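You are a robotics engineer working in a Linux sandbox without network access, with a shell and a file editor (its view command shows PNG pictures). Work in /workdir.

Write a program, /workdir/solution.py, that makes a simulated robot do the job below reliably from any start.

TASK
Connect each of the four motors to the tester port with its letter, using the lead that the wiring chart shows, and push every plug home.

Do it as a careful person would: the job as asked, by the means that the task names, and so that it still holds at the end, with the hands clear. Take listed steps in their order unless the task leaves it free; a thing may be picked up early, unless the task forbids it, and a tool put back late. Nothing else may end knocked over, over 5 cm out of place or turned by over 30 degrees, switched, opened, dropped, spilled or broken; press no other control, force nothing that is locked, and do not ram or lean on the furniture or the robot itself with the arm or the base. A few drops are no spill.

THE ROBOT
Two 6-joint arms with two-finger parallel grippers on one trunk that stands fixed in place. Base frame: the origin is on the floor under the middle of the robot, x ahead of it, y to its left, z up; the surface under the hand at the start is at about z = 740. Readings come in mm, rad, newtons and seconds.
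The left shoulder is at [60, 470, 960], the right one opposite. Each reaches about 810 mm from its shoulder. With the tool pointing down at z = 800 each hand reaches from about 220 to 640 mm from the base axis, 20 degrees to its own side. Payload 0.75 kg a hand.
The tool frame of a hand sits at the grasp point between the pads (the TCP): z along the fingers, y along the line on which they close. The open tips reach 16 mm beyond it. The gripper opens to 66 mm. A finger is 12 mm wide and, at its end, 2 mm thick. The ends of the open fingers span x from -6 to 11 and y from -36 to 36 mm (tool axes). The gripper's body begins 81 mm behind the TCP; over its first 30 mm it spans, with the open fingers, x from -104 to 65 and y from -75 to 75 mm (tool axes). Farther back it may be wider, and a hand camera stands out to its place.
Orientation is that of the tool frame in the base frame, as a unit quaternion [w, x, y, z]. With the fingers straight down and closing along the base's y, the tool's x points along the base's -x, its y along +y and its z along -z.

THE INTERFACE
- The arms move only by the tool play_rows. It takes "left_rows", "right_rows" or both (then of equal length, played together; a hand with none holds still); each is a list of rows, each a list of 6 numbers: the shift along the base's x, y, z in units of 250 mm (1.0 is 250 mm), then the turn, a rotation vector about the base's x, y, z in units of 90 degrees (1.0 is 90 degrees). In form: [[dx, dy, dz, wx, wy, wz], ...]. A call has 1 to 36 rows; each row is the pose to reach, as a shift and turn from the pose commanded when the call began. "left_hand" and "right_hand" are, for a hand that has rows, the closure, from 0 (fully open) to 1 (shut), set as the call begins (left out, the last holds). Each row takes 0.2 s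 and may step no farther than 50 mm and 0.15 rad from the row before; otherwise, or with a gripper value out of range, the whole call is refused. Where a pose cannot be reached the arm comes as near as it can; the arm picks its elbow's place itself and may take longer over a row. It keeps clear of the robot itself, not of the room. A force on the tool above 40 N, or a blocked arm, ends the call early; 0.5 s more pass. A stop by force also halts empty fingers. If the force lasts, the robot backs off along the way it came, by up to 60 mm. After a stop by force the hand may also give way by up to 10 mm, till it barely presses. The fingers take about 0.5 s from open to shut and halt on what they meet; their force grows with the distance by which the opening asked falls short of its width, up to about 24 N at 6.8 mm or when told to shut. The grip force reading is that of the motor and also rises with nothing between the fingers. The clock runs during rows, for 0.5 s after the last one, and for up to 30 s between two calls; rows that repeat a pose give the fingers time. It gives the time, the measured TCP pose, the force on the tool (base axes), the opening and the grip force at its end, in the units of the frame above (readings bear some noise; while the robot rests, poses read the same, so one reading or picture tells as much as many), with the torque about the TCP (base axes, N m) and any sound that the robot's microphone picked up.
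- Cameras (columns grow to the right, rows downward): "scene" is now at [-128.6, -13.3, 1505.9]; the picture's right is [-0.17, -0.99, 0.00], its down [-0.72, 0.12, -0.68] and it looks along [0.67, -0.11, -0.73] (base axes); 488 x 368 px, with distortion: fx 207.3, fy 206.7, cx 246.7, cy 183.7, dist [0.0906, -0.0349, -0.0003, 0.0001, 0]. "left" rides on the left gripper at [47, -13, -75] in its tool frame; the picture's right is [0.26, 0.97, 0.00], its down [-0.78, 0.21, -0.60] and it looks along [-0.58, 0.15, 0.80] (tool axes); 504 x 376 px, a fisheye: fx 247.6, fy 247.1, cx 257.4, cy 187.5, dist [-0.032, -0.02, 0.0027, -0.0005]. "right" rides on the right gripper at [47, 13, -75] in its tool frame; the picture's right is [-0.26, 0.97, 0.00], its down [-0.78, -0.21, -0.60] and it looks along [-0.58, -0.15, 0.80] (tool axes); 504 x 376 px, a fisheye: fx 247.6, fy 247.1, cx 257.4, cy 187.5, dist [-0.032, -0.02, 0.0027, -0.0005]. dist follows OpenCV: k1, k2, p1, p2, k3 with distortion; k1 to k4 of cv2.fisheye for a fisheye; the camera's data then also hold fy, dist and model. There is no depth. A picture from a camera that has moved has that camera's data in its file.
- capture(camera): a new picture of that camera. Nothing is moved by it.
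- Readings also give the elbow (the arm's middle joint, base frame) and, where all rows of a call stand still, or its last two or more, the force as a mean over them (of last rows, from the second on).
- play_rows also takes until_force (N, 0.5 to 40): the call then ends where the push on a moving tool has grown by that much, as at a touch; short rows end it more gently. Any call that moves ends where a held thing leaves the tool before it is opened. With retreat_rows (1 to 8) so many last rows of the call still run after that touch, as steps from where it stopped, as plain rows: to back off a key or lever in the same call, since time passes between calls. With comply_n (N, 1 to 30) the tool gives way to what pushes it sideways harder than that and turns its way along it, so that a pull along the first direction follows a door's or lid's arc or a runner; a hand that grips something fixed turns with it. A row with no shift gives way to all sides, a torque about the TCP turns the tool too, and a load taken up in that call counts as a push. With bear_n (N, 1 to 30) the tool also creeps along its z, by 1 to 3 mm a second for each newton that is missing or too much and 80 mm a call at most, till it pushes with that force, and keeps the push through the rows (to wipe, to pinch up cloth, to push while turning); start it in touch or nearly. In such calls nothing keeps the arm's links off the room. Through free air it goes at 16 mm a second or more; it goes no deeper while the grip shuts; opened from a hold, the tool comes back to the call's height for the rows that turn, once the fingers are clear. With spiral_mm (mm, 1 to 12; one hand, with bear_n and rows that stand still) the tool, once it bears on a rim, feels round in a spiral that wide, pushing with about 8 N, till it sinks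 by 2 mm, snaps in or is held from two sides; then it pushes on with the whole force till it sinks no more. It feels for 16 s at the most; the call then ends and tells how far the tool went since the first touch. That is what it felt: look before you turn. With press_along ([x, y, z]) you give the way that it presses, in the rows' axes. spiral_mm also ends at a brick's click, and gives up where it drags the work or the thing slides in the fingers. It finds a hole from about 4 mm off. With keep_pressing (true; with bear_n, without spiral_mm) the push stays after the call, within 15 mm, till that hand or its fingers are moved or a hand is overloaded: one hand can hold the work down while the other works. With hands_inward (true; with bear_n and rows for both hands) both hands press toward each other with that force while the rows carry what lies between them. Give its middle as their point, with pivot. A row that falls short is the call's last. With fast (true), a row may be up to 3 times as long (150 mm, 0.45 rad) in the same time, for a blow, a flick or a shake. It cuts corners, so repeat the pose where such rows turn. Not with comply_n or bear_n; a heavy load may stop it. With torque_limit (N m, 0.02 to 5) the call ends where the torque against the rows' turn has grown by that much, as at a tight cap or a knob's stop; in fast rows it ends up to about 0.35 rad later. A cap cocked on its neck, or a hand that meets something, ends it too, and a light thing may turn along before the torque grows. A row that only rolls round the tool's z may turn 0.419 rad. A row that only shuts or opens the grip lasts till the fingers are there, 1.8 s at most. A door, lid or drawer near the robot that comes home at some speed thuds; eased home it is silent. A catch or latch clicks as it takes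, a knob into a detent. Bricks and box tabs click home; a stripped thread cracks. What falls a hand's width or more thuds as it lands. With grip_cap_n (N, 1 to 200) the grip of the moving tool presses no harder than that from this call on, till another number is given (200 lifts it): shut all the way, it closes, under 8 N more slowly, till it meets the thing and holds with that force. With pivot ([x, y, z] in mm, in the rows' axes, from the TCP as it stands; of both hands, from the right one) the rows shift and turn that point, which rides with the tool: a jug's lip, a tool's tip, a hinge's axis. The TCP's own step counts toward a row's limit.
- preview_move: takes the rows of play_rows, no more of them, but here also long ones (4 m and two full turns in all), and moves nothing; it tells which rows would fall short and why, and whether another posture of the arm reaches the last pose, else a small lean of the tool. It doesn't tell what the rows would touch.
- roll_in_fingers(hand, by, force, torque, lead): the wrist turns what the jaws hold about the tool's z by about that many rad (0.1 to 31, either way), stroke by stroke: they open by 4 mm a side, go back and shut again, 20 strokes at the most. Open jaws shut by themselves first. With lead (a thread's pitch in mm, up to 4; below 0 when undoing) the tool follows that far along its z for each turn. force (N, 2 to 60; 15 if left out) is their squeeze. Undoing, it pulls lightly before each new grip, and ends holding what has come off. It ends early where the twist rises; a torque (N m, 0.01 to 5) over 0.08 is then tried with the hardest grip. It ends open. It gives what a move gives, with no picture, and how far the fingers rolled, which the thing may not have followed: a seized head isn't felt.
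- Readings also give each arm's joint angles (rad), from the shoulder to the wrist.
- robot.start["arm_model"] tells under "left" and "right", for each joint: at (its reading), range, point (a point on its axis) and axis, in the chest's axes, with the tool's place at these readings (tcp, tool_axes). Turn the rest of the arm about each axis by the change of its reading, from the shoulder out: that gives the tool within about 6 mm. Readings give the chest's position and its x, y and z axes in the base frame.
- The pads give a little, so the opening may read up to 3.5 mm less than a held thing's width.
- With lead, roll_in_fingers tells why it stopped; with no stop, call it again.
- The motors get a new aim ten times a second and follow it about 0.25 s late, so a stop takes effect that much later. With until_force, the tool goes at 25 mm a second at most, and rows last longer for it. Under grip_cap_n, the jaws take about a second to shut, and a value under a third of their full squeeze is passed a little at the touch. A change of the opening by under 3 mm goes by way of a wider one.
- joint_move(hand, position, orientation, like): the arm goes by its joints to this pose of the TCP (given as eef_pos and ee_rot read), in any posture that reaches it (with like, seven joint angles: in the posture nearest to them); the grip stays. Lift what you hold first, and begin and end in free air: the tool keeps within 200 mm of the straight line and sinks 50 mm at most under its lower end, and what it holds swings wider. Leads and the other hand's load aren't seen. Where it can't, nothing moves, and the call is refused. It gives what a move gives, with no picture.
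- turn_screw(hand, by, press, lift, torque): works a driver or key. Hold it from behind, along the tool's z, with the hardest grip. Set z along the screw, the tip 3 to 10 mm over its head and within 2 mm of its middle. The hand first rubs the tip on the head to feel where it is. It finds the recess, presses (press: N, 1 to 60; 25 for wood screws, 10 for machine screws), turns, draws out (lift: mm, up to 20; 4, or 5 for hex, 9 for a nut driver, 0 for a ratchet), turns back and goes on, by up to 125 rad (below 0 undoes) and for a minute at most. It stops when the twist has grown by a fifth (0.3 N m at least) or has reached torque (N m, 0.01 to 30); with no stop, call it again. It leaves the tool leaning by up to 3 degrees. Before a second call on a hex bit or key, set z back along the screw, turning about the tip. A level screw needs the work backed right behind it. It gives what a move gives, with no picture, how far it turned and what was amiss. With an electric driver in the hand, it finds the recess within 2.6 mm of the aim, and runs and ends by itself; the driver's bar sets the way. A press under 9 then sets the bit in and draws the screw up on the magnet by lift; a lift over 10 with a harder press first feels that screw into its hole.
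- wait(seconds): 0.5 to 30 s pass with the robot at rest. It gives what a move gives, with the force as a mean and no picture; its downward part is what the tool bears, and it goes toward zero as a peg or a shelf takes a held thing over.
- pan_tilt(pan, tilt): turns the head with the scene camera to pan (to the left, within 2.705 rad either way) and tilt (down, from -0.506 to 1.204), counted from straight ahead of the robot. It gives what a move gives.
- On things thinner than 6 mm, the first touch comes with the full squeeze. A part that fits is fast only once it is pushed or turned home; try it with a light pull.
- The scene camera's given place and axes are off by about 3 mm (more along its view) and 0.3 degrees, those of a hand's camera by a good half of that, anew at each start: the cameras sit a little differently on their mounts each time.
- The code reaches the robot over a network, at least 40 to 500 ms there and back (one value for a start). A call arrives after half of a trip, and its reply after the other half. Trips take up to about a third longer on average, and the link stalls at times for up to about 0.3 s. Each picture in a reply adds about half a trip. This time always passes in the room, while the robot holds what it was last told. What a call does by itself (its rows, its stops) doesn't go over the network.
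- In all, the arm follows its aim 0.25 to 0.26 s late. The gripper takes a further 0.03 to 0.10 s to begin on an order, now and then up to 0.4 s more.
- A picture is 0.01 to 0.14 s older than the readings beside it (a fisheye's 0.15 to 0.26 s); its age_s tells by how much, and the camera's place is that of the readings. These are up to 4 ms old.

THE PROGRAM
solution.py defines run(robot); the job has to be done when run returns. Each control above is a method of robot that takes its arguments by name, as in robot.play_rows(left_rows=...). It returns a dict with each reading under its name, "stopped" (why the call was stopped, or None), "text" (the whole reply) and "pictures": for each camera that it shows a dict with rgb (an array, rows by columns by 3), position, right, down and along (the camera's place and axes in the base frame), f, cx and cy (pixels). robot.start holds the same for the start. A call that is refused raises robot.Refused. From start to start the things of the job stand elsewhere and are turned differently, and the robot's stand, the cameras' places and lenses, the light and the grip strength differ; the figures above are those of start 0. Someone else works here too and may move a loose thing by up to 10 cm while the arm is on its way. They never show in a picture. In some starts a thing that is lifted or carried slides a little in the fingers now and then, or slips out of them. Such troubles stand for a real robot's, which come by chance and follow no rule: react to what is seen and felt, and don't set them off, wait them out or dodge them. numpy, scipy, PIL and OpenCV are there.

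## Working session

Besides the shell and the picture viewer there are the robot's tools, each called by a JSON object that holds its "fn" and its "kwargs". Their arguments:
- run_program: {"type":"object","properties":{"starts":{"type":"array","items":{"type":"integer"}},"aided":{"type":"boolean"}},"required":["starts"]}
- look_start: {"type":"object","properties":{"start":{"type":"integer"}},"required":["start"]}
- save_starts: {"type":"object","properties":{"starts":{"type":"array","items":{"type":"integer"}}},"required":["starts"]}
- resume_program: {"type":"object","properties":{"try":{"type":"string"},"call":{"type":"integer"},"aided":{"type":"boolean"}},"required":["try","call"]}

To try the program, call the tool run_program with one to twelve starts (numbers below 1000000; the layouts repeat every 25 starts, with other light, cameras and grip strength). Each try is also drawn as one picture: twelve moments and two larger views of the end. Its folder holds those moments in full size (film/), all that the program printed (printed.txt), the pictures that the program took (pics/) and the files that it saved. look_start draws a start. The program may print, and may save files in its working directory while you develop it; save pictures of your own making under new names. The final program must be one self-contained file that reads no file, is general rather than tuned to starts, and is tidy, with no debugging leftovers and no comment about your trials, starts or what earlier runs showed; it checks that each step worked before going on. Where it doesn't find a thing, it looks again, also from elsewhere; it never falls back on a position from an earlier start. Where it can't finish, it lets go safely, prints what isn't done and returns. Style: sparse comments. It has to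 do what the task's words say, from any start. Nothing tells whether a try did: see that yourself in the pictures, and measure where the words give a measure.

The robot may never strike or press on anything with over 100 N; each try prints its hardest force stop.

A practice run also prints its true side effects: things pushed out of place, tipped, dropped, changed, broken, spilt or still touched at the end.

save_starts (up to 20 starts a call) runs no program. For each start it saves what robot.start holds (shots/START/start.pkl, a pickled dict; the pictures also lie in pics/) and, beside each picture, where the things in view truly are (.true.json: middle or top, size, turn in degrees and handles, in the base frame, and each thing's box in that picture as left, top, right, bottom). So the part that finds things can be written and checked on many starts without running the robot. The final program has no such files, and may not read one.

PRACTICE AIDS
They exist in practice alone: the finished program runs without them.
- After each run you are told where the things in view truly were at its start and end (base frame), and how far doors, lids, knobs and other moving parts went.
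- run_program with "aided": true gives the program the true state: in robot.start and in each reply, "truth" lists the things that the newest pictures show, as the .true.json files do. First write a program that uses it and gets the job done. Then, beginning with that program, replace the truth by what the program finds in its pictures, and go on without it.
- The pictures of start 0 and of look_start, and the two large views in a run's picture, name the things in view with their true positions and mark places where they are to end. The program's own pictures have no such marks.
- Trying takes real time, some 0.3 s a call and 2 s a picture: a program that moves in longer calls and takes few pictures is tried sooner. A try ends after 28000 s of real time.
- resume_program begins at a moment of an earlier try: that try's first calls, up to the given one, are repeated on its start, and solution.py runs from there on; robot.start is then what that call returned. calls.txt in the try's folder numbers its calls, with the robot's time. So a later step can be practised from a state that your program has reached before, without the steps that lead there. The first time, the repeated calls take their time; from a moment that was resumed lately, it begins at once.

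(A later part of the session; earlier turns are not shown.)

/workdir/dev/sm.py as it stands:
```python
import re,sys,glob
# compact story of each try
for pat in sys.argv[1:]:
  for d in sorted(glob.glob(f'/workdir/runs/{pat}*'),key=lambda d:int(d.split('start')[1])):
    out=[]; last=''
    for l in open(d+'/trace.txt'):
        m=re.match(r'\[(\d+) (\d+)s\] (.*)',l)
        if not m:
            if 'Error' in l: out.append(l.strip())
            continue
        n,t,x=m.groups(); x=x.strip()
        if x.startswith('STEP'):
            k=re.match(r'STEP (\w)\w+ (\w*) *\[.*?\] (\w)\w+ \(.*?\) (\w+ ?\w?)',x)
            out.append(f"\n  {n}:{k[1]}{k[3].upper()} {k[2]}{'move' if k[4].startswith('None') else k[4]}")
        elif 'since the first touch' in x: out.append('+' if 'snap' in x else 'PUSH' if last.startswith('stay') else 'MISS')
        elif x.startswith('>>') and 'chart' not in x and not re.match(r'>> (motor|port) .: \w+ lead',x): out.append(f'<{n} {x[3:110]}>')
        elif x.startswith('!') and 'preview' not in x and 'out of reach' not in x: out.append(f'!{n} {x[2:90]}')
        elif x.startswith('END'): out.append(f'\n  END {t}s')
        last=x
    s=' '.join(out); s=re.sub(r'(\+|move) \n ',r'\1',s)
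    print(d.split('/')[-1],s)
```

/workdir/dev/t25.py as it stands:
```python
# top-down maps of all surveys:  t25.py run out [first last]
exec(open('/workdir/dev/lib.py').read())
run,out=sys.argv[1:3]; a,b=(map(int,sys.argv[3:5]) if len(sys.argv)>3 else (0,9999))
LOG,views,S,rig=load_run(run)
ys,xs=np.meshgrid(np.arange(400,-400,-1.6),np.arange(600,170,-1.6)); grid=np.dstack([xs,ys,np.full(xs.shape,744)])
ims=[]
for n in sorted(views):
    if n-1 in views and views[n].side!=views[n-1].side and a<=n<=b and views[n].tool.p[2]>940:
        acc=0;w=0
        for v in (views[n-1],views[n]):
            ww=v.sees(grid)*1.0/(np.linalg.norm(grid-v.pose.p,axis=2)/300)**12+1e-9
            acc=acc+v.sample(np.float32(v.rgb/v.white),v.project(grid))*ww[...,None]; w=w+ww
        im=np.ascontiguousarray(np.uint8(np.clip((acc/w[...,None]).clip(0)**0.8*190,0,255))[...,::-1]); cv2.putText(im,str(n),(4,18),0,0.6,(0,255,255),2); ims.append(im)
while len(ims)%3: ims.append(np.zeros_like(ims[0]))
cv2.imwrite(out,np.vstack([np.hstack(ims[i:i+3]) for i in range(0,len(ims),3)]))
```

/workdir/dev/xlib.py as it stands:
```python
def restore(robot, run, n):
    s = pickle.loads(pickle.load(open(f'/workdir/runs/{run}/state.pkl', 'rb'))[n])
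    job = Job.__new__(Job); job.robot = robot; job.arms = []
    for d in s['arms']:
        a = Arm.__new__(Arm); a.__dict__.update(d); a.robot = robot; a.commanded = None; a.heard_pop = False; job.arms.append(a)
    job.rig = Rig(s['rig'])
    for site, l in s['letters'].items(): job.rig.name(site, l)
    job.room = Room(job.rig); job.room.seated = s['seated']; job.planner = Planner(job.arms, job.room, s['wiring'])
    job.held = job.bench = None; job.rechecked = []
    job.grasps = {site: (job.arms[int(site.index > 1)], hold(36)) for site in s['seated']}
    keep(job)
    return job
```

View /tmp/m11.png

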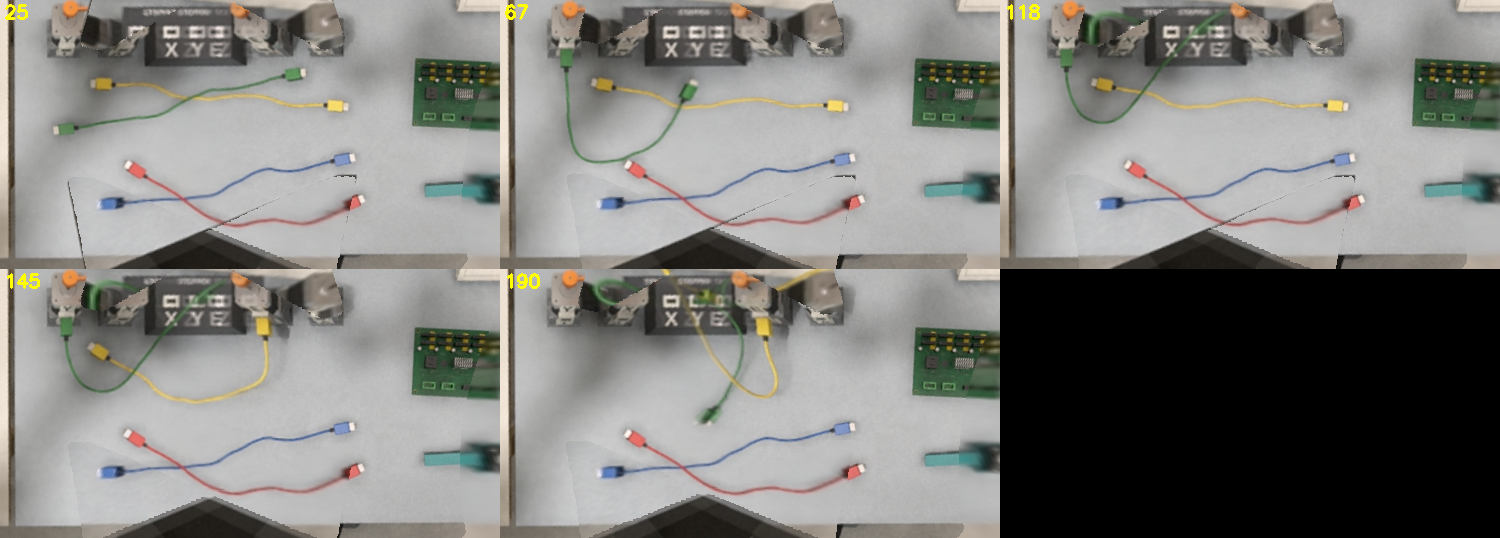

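View /tmp/m6.png

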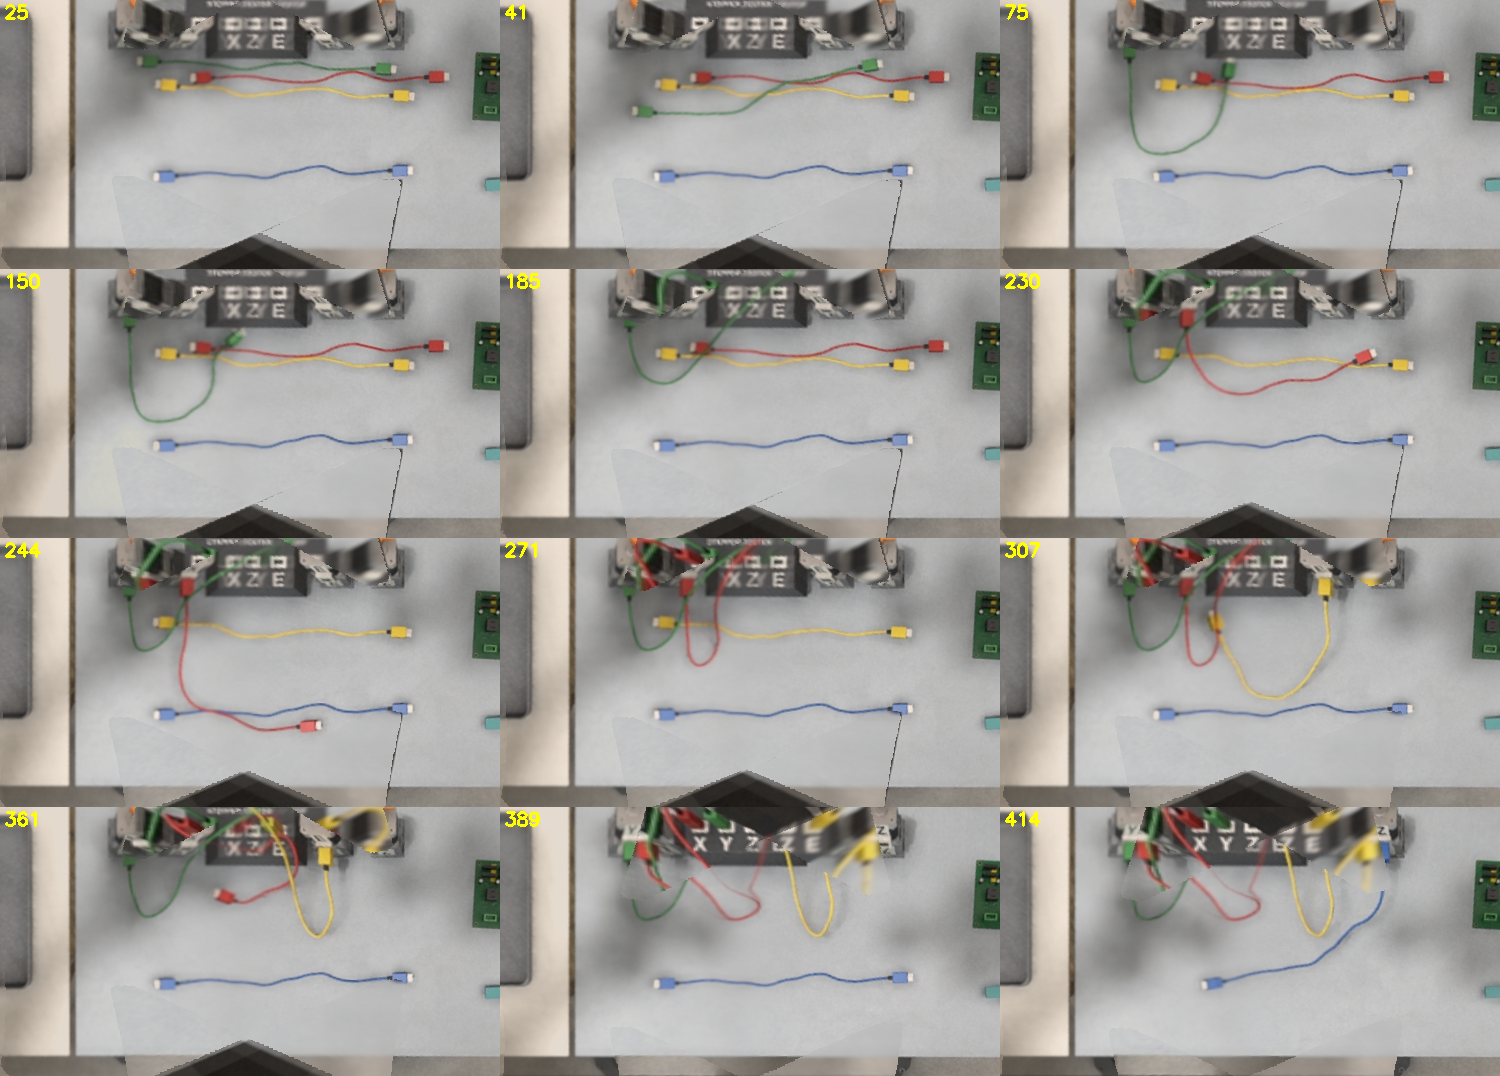

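```bash
cd /workdir; python3 dev/t25.py 036_start16 /tmp/m16.png 130 260; python3 dev/sm.py 036_start16 | head -12; cat dev/t24.py | head -20
```

```text
036_start16 
  28:gL move 46:gL motor Y + 81:gL port Y MISS + 129:yR motor E MISS + 171:yL port E <180 yellow lead: the plug has shifted too far in the fingers> 
  190:yL port E + <215 yellow lead: the left hand fell short of its goal> !216 play_rows ['heard: pop'] <234 yellow lead: no longer home in motor E> 
  239:yR motor E 
  256:yR motor E !269 play_rows ['heard: pop'] <287 yellow lead: no longer home in port E> 
  290:yR motor E 
  322:yR motor E 
  353:yR move 367:yR motor E 
  399:yR motor E 
  425:rL motor X + 451:rL port X + 484:yR move 501:yR motor E <516 yellow lead: the plug does not sit in the fingers as it should> 
  526:bR move 542:bR motor Z + 574:bL port Z + 609:yR motor E !618 play_rows ['stopped in row 1 (right hand): the force on the tool passed its limit at 40  
  639:yL move 663:yR motor E MISS + 705:yL port E 
# montage of survey/any views by call number:  t24.py run out scale cols calls...
exec(open('/workdir/dev/lib.py').read())
run,out,k,cols=sys.argv[1],sys.argv[2],float(sys.argv[3]),int(sys.argv[4])
LOG,views,S,rig=load_run(run)
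ims=[]
for n in sys.argv[5:]:
    n=int(n); n=min(views,key=lambda m:abs(m-n)); v=views[n]
    im=big(v,k); im=np.ascontiguousarray(im[::-1,::-1]); cv2.putText(im,f'{n} {v.side}',(4,18),0,0.6,(0,255,255),1); ims.append(im)
while len(ims)%cols: ims.append(np.zeros_like(ims[0]))
cv2.imwrite(out,np.vstack([np.hstack(ims[i:i+cols]) for i in range(0,len(ims),cols)]))
```

View /tmp/m16.png

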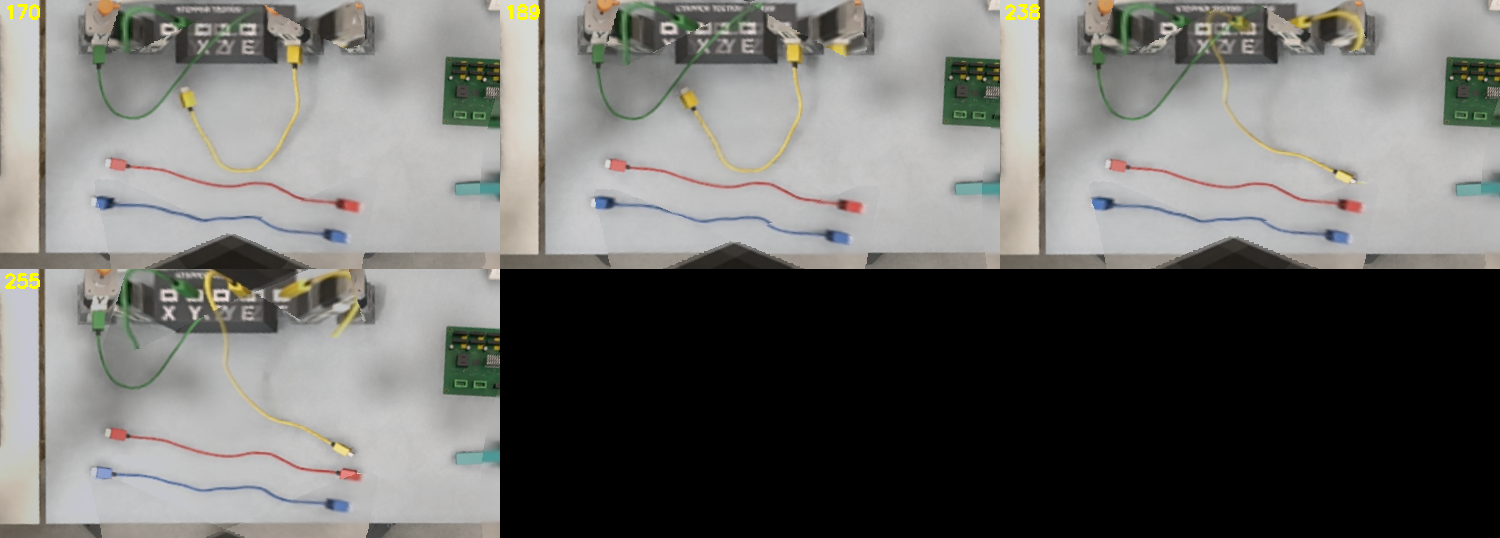

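```bash
cd /workdir; awk -F'[][ ]' '$2>=86 && $2<=185' runs/043_start6/trace.txt | cut -c1-250
```

```text
[89 188s]   fix left 2 [ 1.2 -0.2  1.5 -0.2 -0.2  0. ]
[89 188s]   fit 63 [ 0.8  0.2 -0.7 -2.3  4.1  1.1] at [524.3   8.2 827.6] []
[91 191s]   fix left 4 [ 0.4 -0.1 -0.5 -0.   0.  -0. ]
[91 191s]   fit 64 [ 0.5  0.  -0.1 -0.4 -1.4  0.1] at [545.8   7.1 797.7] []
[95 196s]   approach [0.9, 0.1] [-0.  -0.1  0.3] F [-4.3  5.7  2.3]
[96 214s]   ! play_rows ['the left tool went since the first touch: [-2.1, 1.2, -0.7]']
[96 214s]   stay {'bear_n': 15, 'spiral_mm': 4} opening 15.8 moved [-1.2 -1.3 -4. ]
[99 217s]   fix left 4 [-0.3 -0.3  0.4  0.1  0.  -0. ]
[99 217s]   fit 71 [-1.4 -0.2  0.5  2.3  1.2 -0. ] at [520.7  10.9 825.6] []
[101 219s]   fix left 4 [ 0.1  0.5 -0.  -0.   0.   0.1]
[101 219s]   fit 69 [ 1.4  0.2 -0.5 -2.4 -1.  -0.2] at [545.9   8.2 797.7] []
[105 224s]   approach [0.9, 0.2] [-0.2 -0.1  0.5] F [-4.8  6.6  2. ]
[106 242s]   ! play_rows ['the left tool went since the first touch: [-4.6, 1.5, -0.6]']
[106 242s]   stay {'bear_n': 15, 'spiral_mm': 6} opening 15.8 moved [-3.4 -1.  -4. ]
[109 245s]   fix left 4 [-0.1 -0.4 -0.   0.1 -0.  -0.1]
[109 245s]   fit 70 [-0.9 -0.2  0.3  1.9  0.7 -0.1] at [521.   10.7 824.9] []
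[111 248s]   fix left 4 [ 0.2  0.1 -0.2 -0.1  0.   0.1]
[111 248s]   fit 70 [ 1.   0.2 -0.3 -1.7 -0.2 -0.2] at [545.9   7.8 798.5] []
[121 259s]   approach [1.6, 1.0, 0.7, 0.5, 0.2] [ 0.1  0.2 -0. ] F [-4.2  6.2  1.7]
[122 277s]   ! play_rows ['the left tool went since the first touch: [-1.8, -0.5, -0.4]']
[122 277s]   stay {'bear_n': 15, 'spiral_mm': 4} opening 15.8 moved [-2.3 -5.  -3.2]
[125 280s]   fix left 4 [-0.2 -0.2  0.2  0.1 -0.  -0. ]
[125 280s]   fit 72 [-1.1 -0.2  0.3  1.9  0.8  0.2] at [522.3  11.4 825.7] []
[127 282s]   fix left 4 [ 0.1  0.2 -0.1 -0.   0.   0. ]
[127 282s]   fit 67 [ 1.3  0.2 -0.6 -2.2 -0.7 -0.2] at [546.2   8.5 797.4] []
[139 296s]   approach [0.8, 0.4, 0.9, 0.5, 1.2, 0.3] [ 0.3  0.1 -0.4] F [-3.9  5.7  2.4]
[140 314s]   ! play_rows ['the left tool went since the first touch: [-7.2, 2.2, -0.9]']
[140 314s]   stay {'bear_n': 15, 'spiral_mm': 7} opening 15.8 moved [-7.5 -1.7 -3.5]
[142 317s] >> green lead: the plug did not go into port Y
[146 330s]   stay {'opening': 26} opening 25.9 moved [ 1.  -0.4  0.4]
[149 337s]   fix left 8 [ 0.2  0.2 -0.2  0.1 -0.  -0.1]
[150 337s]   fix right 8 [-0.  0. -0.  0.  0. -0.]
[150 337s]   bench green [(0.9, [489, 24, 746, -56])] []
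[151 337s] STEP green  [489, 24, 746, -56] left (36, 8, 9) port Y None
[153 346s]   fix left 8 [-0.4  0.6 -0.8  0.1  0.2  0.3]
[153 346s]   fit 54 [ 1.3 -0.4 -0.8  1.6 -0.9 -0.8] at [492.6  23.5 745.2] []
[153 346s]   crowding 8
[157 353s]   approach [1.7, 0.8] [-0.2 -0.8  0.4] F [-3.1  4.   5.1]
[158 354s]   stay {'opening': 0} opening 16.1 moved [ 0.3 -0.3 -0.4]
[162 363s]   fix left 3 [ 0.1 -0.6  0.8  0.  -0.1 -0.1]
[162 363s]   fit 69 [-3.1  0.2  2.3  4.4 -1.7  1. ] at [520.7   9.6 831.8] []
[164 365s]   fix left 2 [ 0.2  0.  -0.3 -0.   0.   0. ]
[164 365s]   fit 72 [ 0.3  0.1 -0.4 -0.9 -0.7 -0.3] at [546.7   8.2 798.5] []
[176 379s]   approach [1.9, 0.7, 0.9, 0.5, 0.5, 0.2] [ 0.1  0.2 -0.5] F [-4.   6.8  2.9]
[177 386s]   ! play_rows ['the left tool went since the first touch: [-0.4, 1.4, -6.8]', 'heard: snap', 'stopped in row 3 (left hand): it sank and bears again, or is held from two sides; the commanded pose is now the measured one']
[177 386s]   stay {'bear_n': 15, 'spiral_mm': 4} opening 15.8 moved [ -0.9  -1.1 -10.4]
[178 387s]   stay {'opening': 26} opening 25.9 moved [-0.  -0.4 -0.1]
[181 390s]   fix left 12 [-0.3  0.   0.2  0.2 -0.   0. ]
[181 390s]   out green [546.  10. 783.] -0.6 []
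[184 397s]   fix left 8 [ 0.8 -0.6 -0.2 -0.1 -0.2  0.1]
[185 397s]   fix right 7 [ 0.   0.  -0.1  0.   0.  -0. ]
```

```bash
cd /workdir; cat dev/lib.py; cat dev/t43.py; grep -n "rig \[" runs/043_start6/trace.txt; python3 dev/t24.py 043_start6 /tmp/v.png 1.5 2 91 101 164 181
```

```text
import glob,pickle,json,time,sys
for _f in sorted(glob.glob('/workdir/src/[a-z]_*.py')): exec(compile(open(_f).read(),_f,'exec'))
np.set_printoptions(suppress=True,linewidth=170,precision=2)
def start(s): return pickle.load(open(f'/workdir/shots/{s}/start.pkl','rb'))
def truth(s):
    T={}
    for c in ['scene','left','right']:
        for t in json.load(open(f'/workdir/shots/{s}/pics/000_{c}.true.json'))['things']: T[(t['name'],tuple(t['centre']))]=t
    return list(T.values())
def rig_dy(s):
    for t in truth(s):
        if t['name']=='fan bridge': return t['centre'][1]+470
    return {2:50,5:0,15:0,12:-50,1:100}.get(s)
def std_rig(dy):
    r=Rig(Pose((541.7,-11+dy,740)))
    for i in range(4): r.name(Site('port',i),'XYZE'[i]); r.name(Site('motor',i),'YXEZ'[i])
    return r
def draw_plug(im,view,pose,k=1,col=(255,0,255),off=(0,0)):
    for B in (corners(BODY_LOW,BODY_HIGH),NOSE,BOOT):
        uv=((view.project(pose(B))-off+.5)*k-.5)
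        cv2.polylines(im,[cv2.convexHull(np.int32(uv*8))],True,col,1,cv2.LINE_AA,3)
def crop(v,c,half=50,k=6,gamma=0.6):
    off=np.int32(c)-half; im=cut(np.float32(255*(v.rgb/255)**gamma),off,off+2*half)
    return np.ascontiguousarray(np.uint8(np.clip(cv2.resize(im,None,fx=k,fy=k,interpolation=cv2.INTER_CUBIC),0,255))[...,::-1]),off

import types
def load_run(run):
    m=sys.modules['solmod']=types.ModuleType('solmod')
    for k,c in list(globals().items()):
        if isinstance(c,type): setattr(m,k,c)
    d=f'/workdir/runs/{run}/'
    LOG=pickle.load(open(d+'log.pkl','rb')); V=pickle.load(open(d+'views.pkl','rb')); S={k:pickle.loads(v) for k,v in pickle.load(open(d+'state.pkl','rb')).items()}
    s0=S[min(S)]; rig=Rig(s0['rig'])
    for site,l in s0['letters'].items(): rig.name(site,l)
    views={}
    for n,side,cp,cR,tp,tR,op,white in V:
        v=View(LOG[n][2]['pictures'][side]); v.pose=Pose(cp,cR); v.white=white; v.tool=Pose(tp,tR); v.opening=op; v.side=side; v.n=n
        v.hide([v.tool(p) for p in fingers(op)]); views[n]=v
    return LOG,views,S,rig
def big(v,k=2,gamma=0.7):
    return np.ascontiguousarray(np.uint8(np.clip(cv2.resize(np.float32(255*(v.rgb/255)**gamma),None,fx=k,fy=k,interpolation=cv2.INTER_CUBIC),0,255))[...,::-1])
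def outl(im,mask,k,col):
    cs,_=cv2.findContours(cv2.resize(np.uint8(mask),None,fx=k,fy=k,interpolation=cv2.INTER_NEAREST),cv2.RETR_LIST,cv2.CHAIN_APPROX_NONE); cv2.drawContours(im,cs,-1,col,1)
import re,sys,glob,collections
import numpy as np
rows=[]
for pat in sys.argv[1:]:
  for d in sorted(glob.glob(f'/workdir/runs/{pat}*')):
    step=None; ap=None; prev=''
    for l in open(d+'/trace.txt'):
        m=re.match(r'\[(\d+) (\d+)s\] (.*)',l)
        if not m: continue
        n,t,x=m.groups(); x=x.strip()
        if x.startswith('STEP'):
            k=re.match(r'STEP (\w)\w+ (\w*) *\[.*?\] (\w)\w+ \((.*?)\) (\w+ ?\w?)',x); step=(k[3].upper(),k[5],k[4]); tries=0
        if x.startswith('approach'):
            k=re.match(r'approach \[(.*?)\] \[(.*?)\]',x); ap=([float(v) for v in k[1].split(',') if v.strip()],np.array(k[2].split(),float))
        if 'since the first touch' in x and prev.startswith('approach'):
            went=np.array(re.search(r'touch: \[(.*?)\]',x)[1].split(','),float); tries+=1
            rows.append((d[-11:],n,*step,tries,ap,went,'snap' in x))
        prev=x
g=collections.defaultdict(list)
for r in rows: g[r[2],r[3]].append(r)
for k in sorted(g,key=lambda k:k[::-1]):
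    v=g[k]; print(k,len(v),'miss',sum(not r[-1] for r in v),'approaches',round(np.mean([len(r[6][0]) for r in v]),1),'last>0.5:',sum(r[6][0][-1]>0.5 for r in v),'went',np.median([r[7] for r in v if r[-1]],0).round(1))
for r in rows:
    if not r[-1]: print(*r[:6],r[6][0],r[6][1],r[7])
1:[6 13s] rig [546, -9, 740, 0]
```

View /tmp/v.png

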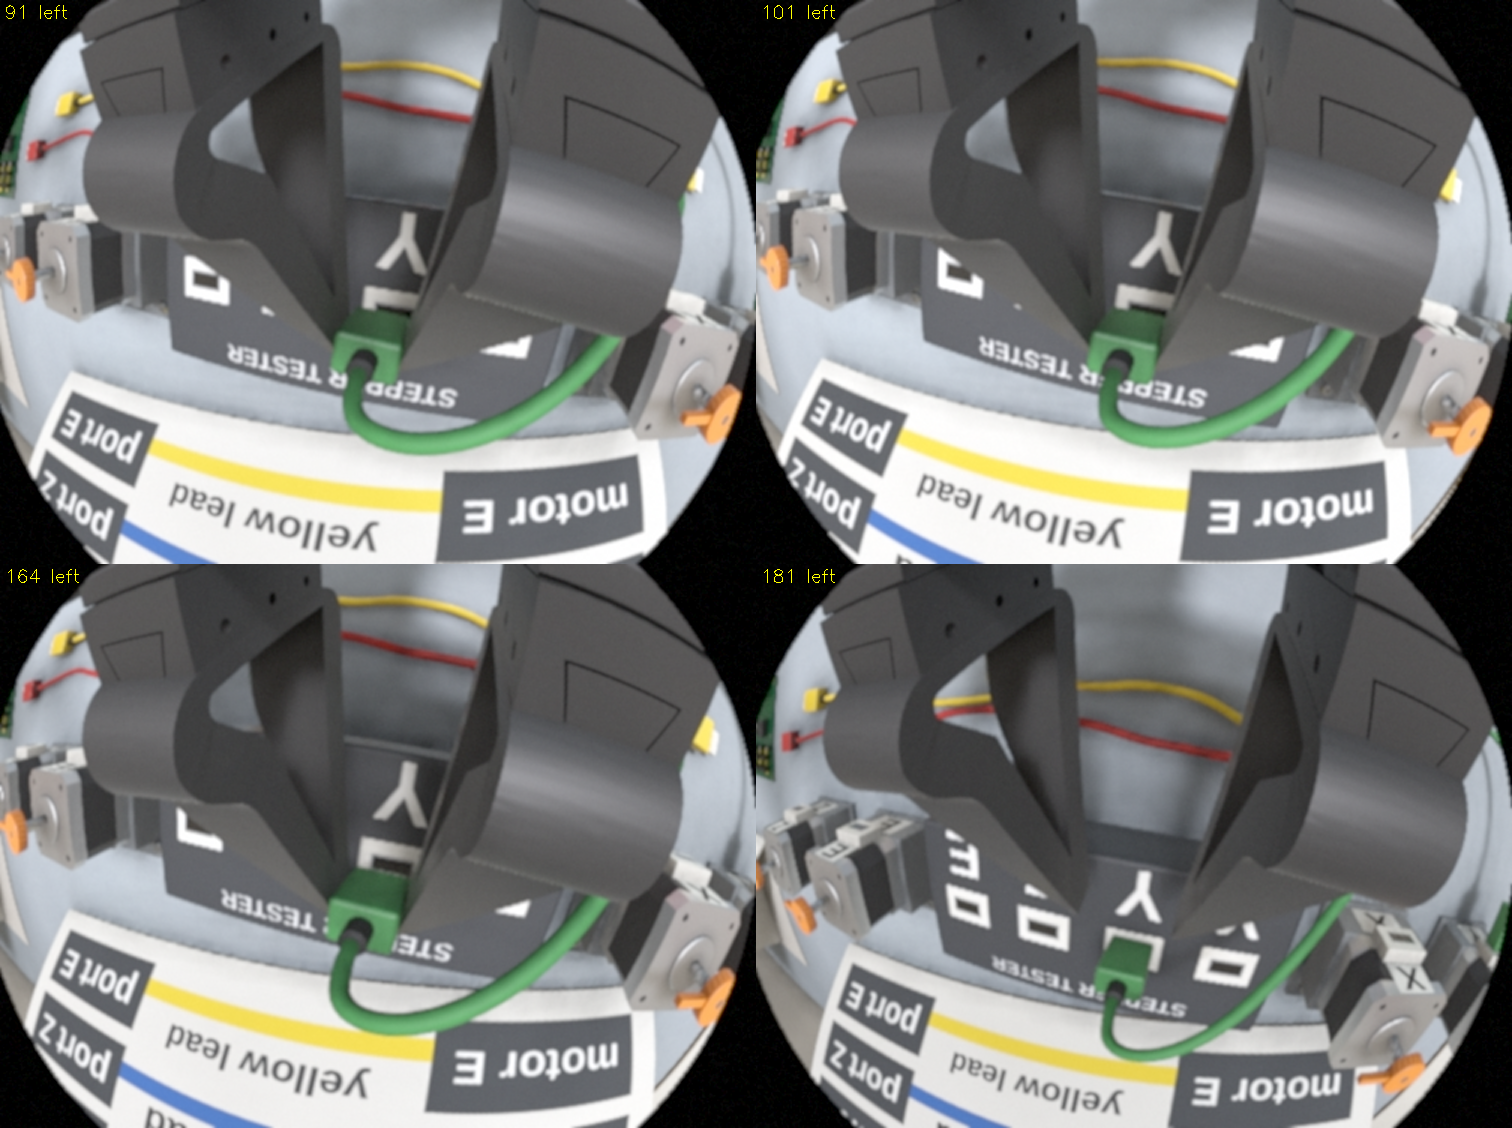

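```bash
cd /workdir; python3 dev/t43.py 04[0-3] | cut -c1-200
```

```text
('R', 'motor E') 12 miss 2 approaches 3.2 last>0.5: 0 went [ 7.5 -0.8  0.6]
('L', 'motor X') 13 miss 2 approaches 4.4 last>0.5: 0 went [7.3 0.8 0.6]
('L', 'motor Y') 12 miss 1 approaches 4.7 last>0.5: 0 went [6.6 0.5 0.4]
('R', 'motor Z') 17 miss 7 approaches 3.6 last>0.5: 0 went [ 7.2 -0.8  0. ]
('L', 'port E') 3 miss 0 approaches 2.7 last>0.5: 0 went [-3.9  2.8 -8.3]
('R', 'port E') 7 miss 0 approaches 3.0 last>0.5: 0 went [-3.2 -2.3 -8.2]
('L', 'port X') 9 miss 0 approaches 2.6 last>0.5: 0 went [-0.7  1.8 -7.6]
('R', 'port X') 1 miss 0 approaches 2.0 last>0.5: 0 went [-0.6 -1.5 -7.7]
('L', 'port Y') 13 miss 5 approaches 3.5 last>0.5: 0 went [-2.2  2.3 -8.1]
('R', 'port Y') 2 miss 0 approaches 2.5 last>0.5: 0 went [-3.5 -3.3 -8.9]
('L', 'port Z') 5 miss 1 approaches 2.8 last>0.5: 0 went [-2.8  2.2 -8.4]
('R', 'port Z') 6 miss 0 approaches 4.3 last>0.5: 0 went [-1.2 -1.6 -7.4]
042_start15 158 R motor E 35, 0, 0 1 [0.5, 0.5, 0.9, 0.3] [-0.3  0.2  0.2] [ 1.1 -1.2 -0.5]
042_start16 310 L port Z 36, 0, 0 1 [0.4, 0.6, 0.2] [-0.1  0.2 -0.1] [ 2.2 -0.8 -0.2]
/043_start1 205 R motor Z 28, 0, 0 1 [0.5, 1.0, 0.3] [ 0.1 -0.3 -0.1] [ 1.9 -1.1 -2.1]
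/043_start1 223 R motor Z 28, 0, 0 2 [0.7, 0.6, 0.6, 0.5, 0.6, 0.4] [-0.7  0.2 -0.3] [ 2.5 -1.5 -2.5]
/043_start1 237 R motor Z 28, 0, 0 3 [1.0, 0.7, 0.7, 0.2] [-0.1  0.  -0.2] [ 2.5 -1.   2.5]
/043_start1 284 R motor Z 35, 0, 0 1 [1.9, 0.6, 0.3] [ 0.   0.2 -0.2] [ 1.4 -0.8 -1.9]
043_start11 100 L port Y 41, 8, 0 1 [0.9, 0.7, 0.9, 1.1, 0.8, 0.3] [ 0.1  0.3 -0.7] [-0.2  0.4 -0.5]
043_start11 460 R motor Z 35, 0, 0 1 [1.0, 0.5, 0.5, 0.5, 0.3] [ 0.4 -0.1 -0.3] [ 0.7  0.3 -0.4]
043_start11 478 R motor Z 35, 0, 0 2 [0.5, 0.9, 0.5, 0.8, 0.4, 0.4] [ 0.2  0.3 -0.2] [ 1.3 -1.4  0.7]
043_start11 488 R motor Z 35, 0, 0 3 [1.6, 0.2] [ 0.2 -0.1 -0.1] [ 0.3  0.3 -0.9]
043_start12 50 L motor Y 20, 0, -9 1 [0.8, 0.4, 0.8, 0.4] [-0.4 -0.  -0.4] [ 3.8 -0.1  3.5]
043_start12 173 L motor X 28, 0, 0 1 [1.0, 0.5, 0.5, 0.3] [-0.4  0.2 -0.1] [  9.7   2.5 -10.6]
043_start12 195 L motor X 28, 0, 0 2 [0.8, 1.3, 1.5, 0.7, 0.6, 0.8, 0.7, 0.5] [ 0.1 -0.   0.4] [7.  3.  3.6]
/043_start6 96 L port Y 36, 0, 0 1 [0.9, 0.1] [-0.  -0.1  0.3] [-2.1  1.2 -0.7]
/043_start6 106 L port Y 36, 0, 0 2 [0.9, 0.2] [-0.2 -0.1  0.5] [-4.6  1.5 -0.6]
/043_start6 122 L port Y 36, 0, 0 3 [1.6, 1.0, 0.7, 0.5, 0.2] [ 0.1  0.2 -0. ] [-1.8 -0.5 -0.4]
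/043_start6 140 L port Y 36, 0, 0 4 [0.8, 0.4, 0.9, 0.5, 1.2, 0.3] [ 0.3  0.1 -0.4] [-7.2  2.2 -0.9]
/043_start6 289 R motor E 28, 0, 9 1 [1.2, 0.3] [-0.   0.3  0.2] [ 1.2 -1.4  0.1]
```

```bash
cd /workdir; cat dev/x10.py | head -30; awk -F'[][ ]' '$2>=435 && $2<=508' runs/043_start11/trace.txt | cut -c1-200; python3 dev/t24.py 043_start11 /tmp/v.png 1.5 2 447 449 491 493
```

```text
exec(open('/workdir/dev/xlib.py').read())
def _run(robot):
    job = restore(robot, '036_start11', 113); C = 'yellow'
    def state(tag, arm):
        job.see(arm); t = [t for t in SPY.truth if t['name'] == C + ' motor plug' and t['centre'][2] < 772]
        _print(tag, VIEWS[-1][0], [(x['centre'], x['yaw'], x['tilt'], x['foot_top_z']) for x in t])
    def wring(tag, dist, way, amount=42):
        b = job.survey(0); state(tag + ' before', job.arms[0]); anchor = job.planner.anchor(C)
        for place in sorted(b.stretches(C), key=lambda s: abs(norm(s.p - anchor.p) - dist))[:3]:
            if place.R[:, 0] @ (place.p - anchor.p) < 0: place = place @ Pose(-9 * X, rot(np.pi * Z))
            opts = []
            for arm, tw, tilt in product(job.arms, (0, 180), (0, 15, -15, 30, -30)):
                gs = [place @ Pose(-2 * Z) @ Pose(0 * X, rot(X * l * DEG)) @ Pose(2 * Z) @ hold(tilt, tw, 0) for l in (-way * amount, 0, way * amount)]
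                m = min(leeway(arm, hover(gs[0]), *gs), 0.3) - abs(tilt) / 500 - (min(job.room.clearance(g, 10) for g in gs) < 3)
                opts.append((m, arm.side, gs, tw, tilt))
            m, side, gs, tw, tilt = max(opts, key=lambda o: o[0]); arm = job.arms[side == 'right']
            if m > 0.03: break
        _print(' ', side, hd(place), round(norm(place.p - anchor.p)), round(m, 2), tw, tilt)
        if m < 0.03: return
        job.travel(arm, hover(gs[1]), AJAR); v = job.see(arm); new = locate_cable(v, C, place) or place
        gs = [new @ place.inv() @ g for g in gs]
        arm.move(hover(gs[0]), opening=12); arm.approach(gs[0].shifted(4 * Z), 14 * Z, 1.5); arm.stay(opening=SHUT); _print('  width', arm.opening)
        arm.move(gs[1].shifted(6 * Z), gs[2].shifted(8 * Z), pace=8); state('  held', arm)
        arm.stay(opening=14); state('  released', arm); arm.move(arm.pose @ Pose(-50 * Z), pace=15)
    wring('A', 170, 1); wring('B', 170, 1); wring('C', 170, 1); wring('D', 250, -1)
    job.survey(0); state('end', job.arms[0])
[435 831s] STEP blue  [347, -152, 746, -79] right (35, 0, 0) motor Z [414, -264, 791, -74]
[438 842s]   fix right 0 [0. 0. 0. 0. 0. 0.]
[438 842s]   fit 76 [ 2.  -0.4 -1.4 -0.4  0.7 -1.4] at [ 346.  -152.6  744.6] []
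[438 842s]   crowding 0
[442 848s]   approach [1.8, 0.1] [0.1 0.  0.1] F [-4.8 -3.7  6.6]
[443 849s]   stay {'opening': 0} opening 16.1 moved [ 0.4  0.7 -0.3]
[447 857s]   fix right 4 [ 0.9 -0.7 -0.7  0.2  0.2 -0.4]
[447 857s]   fit 60 [ 2.3 -0.4  1.   0.2 -1.8  0.4] at [ 462.1 -122.6  805.6] []
[449 859s]   fix right 3 [-1.5  0.9  0.5 -0.1 -0.   0.1]
[449 859s]   fit 58 [ 1.  -0.3 -0.5 -0.4 -0.3 -0.1] at [ 483.8 -120.9  780.9] []
[459 868s]   approach [1.0, 0.5, 0.5, 0.5, 0.3] [ 0.4 -0.1 -0.3] F [-3.8 -4.7  1.2]
[460 885s]   ! play_rows ['the right tool went since the first touch: [0.7, 0.3, -0.4]']
[460 885s]   stay {'bear_n': 15, 'spiral_mm': 4} opening 15.9 moved [ 4.1  3.3 -2. ]
[463 888s]   fix right 5 [ 0.3  0.7  0.   0.1 -0.  -0.1]
[463 888s]   fit 57 [-1.6  0.2  1.1 -2.  -1.3 -2. ] at [ 456.7 -122.4  803.9] []
[465 890s]   fix right 3 [-0.1 -1.1  0.5 -0.3 -0.   0.1]
[465 890s]   fit 60 [-0.1 -0.1 -0.   0.3  0.1 -0.4] at [ 485.9 -122.6  779.5] []
[477 900s]   approach [0.5, 0.9, 0.5, 0.8, 0.4, 0.4] [ 0.2  0.3 -0.2] F [-3.1 -3.9  1.4]
[478 918s]   ! play_rows ['the right tool went since the first touch: [1.3, -1.4, 0.7]']
[478 918s]   stay {'bear_n': 15, 'spiral_mm': 6} opening 15.9 moved [ 3.8  0.6 -0. ]
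[481 921s]   fix right 6 [ 0.3  1.8 -0.8  0.2  0.   0. ]
[481 921s]   fit 48 [ 0.1  0.1  0.4 -0.2 -4.3  1.4] at [ 457.8 -122.7  801.5] []
[483 922s]   fix right 3 [-0.6 -1.   0.6 -0.2  0.   0. ]
[483 922s]   fit 58 [ 0.5 -0.1 -0.4  1.1  0.1  0.6] at [ 483.3 -123.5  779. ] []
[487 926s]   approach [1.6, 0.2] [ 0.2 -0.1 -0.1] F [-3.4 -3.3  1.9]
[488 944s]   ! play_rows ['the right tool went since the first touch: [0.3, 0.3, -0.9]']
[488 944s]   stay {'bear_n': 15, 'spiral_mm': 4} opening 15.9 moved [ 2.9  3.6 -2.5]
[491 946s]   fix right 4 [ 0.9  0.3 -0.6  0.  -0.1  0. ]
[491 946s]   fit 56 [-0.5  0.2  0.4  0.2 -0.7 -0.4] at [ 459.3 -122.9  804.6] []
[493 948s]   fix right 3 [-0.5 -0.4  0.  -0.   0.1 -0.1]
[493 948s]   fit 58 [ 0.4 -0.1 -0.3 -0.1 -0.5  0.3] at [ 484.8 -121.8  779.8] []
[499 954s]   approach [1.5, 0.6, 0.2] [ 0.4 -0.1 -0.1] F [-4.3 -3.7  0.7]
[500 960s]   ! play_rows ['the right tool went since the first touch: [7.2, -1.0, 0.5]', 'heard: snap', 'stopped in row 3 (right hand): it sank and bears again, or is held from two sides; the commande
[500 960s]   stay {'bear_n': 15, 'spiral_mm': 7} opening 15.9 moved [10.9  0.4 -1.5]
[501 961s]   stay {'opening': 26} opening 25.8 moved [-0.1 -0.   0. ]
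[504 963s]   fix right 4 [ 2.1  0.1  0.7  0.1 -0.3  0.2]
[504 963s]   out blue [ 499. -122.  778.] -0.4 []
[507 969s]   fix left 9 [-0.2  0.4 -0.1  0.1  0.1 -0. ]
[508 969s]   fix right 6 [-0.6 -0.3 -0.6 -0.2  0.3  0.1]
[508 969s]   bench blue [(0.93, [293, 108, 746, 79])] []
```

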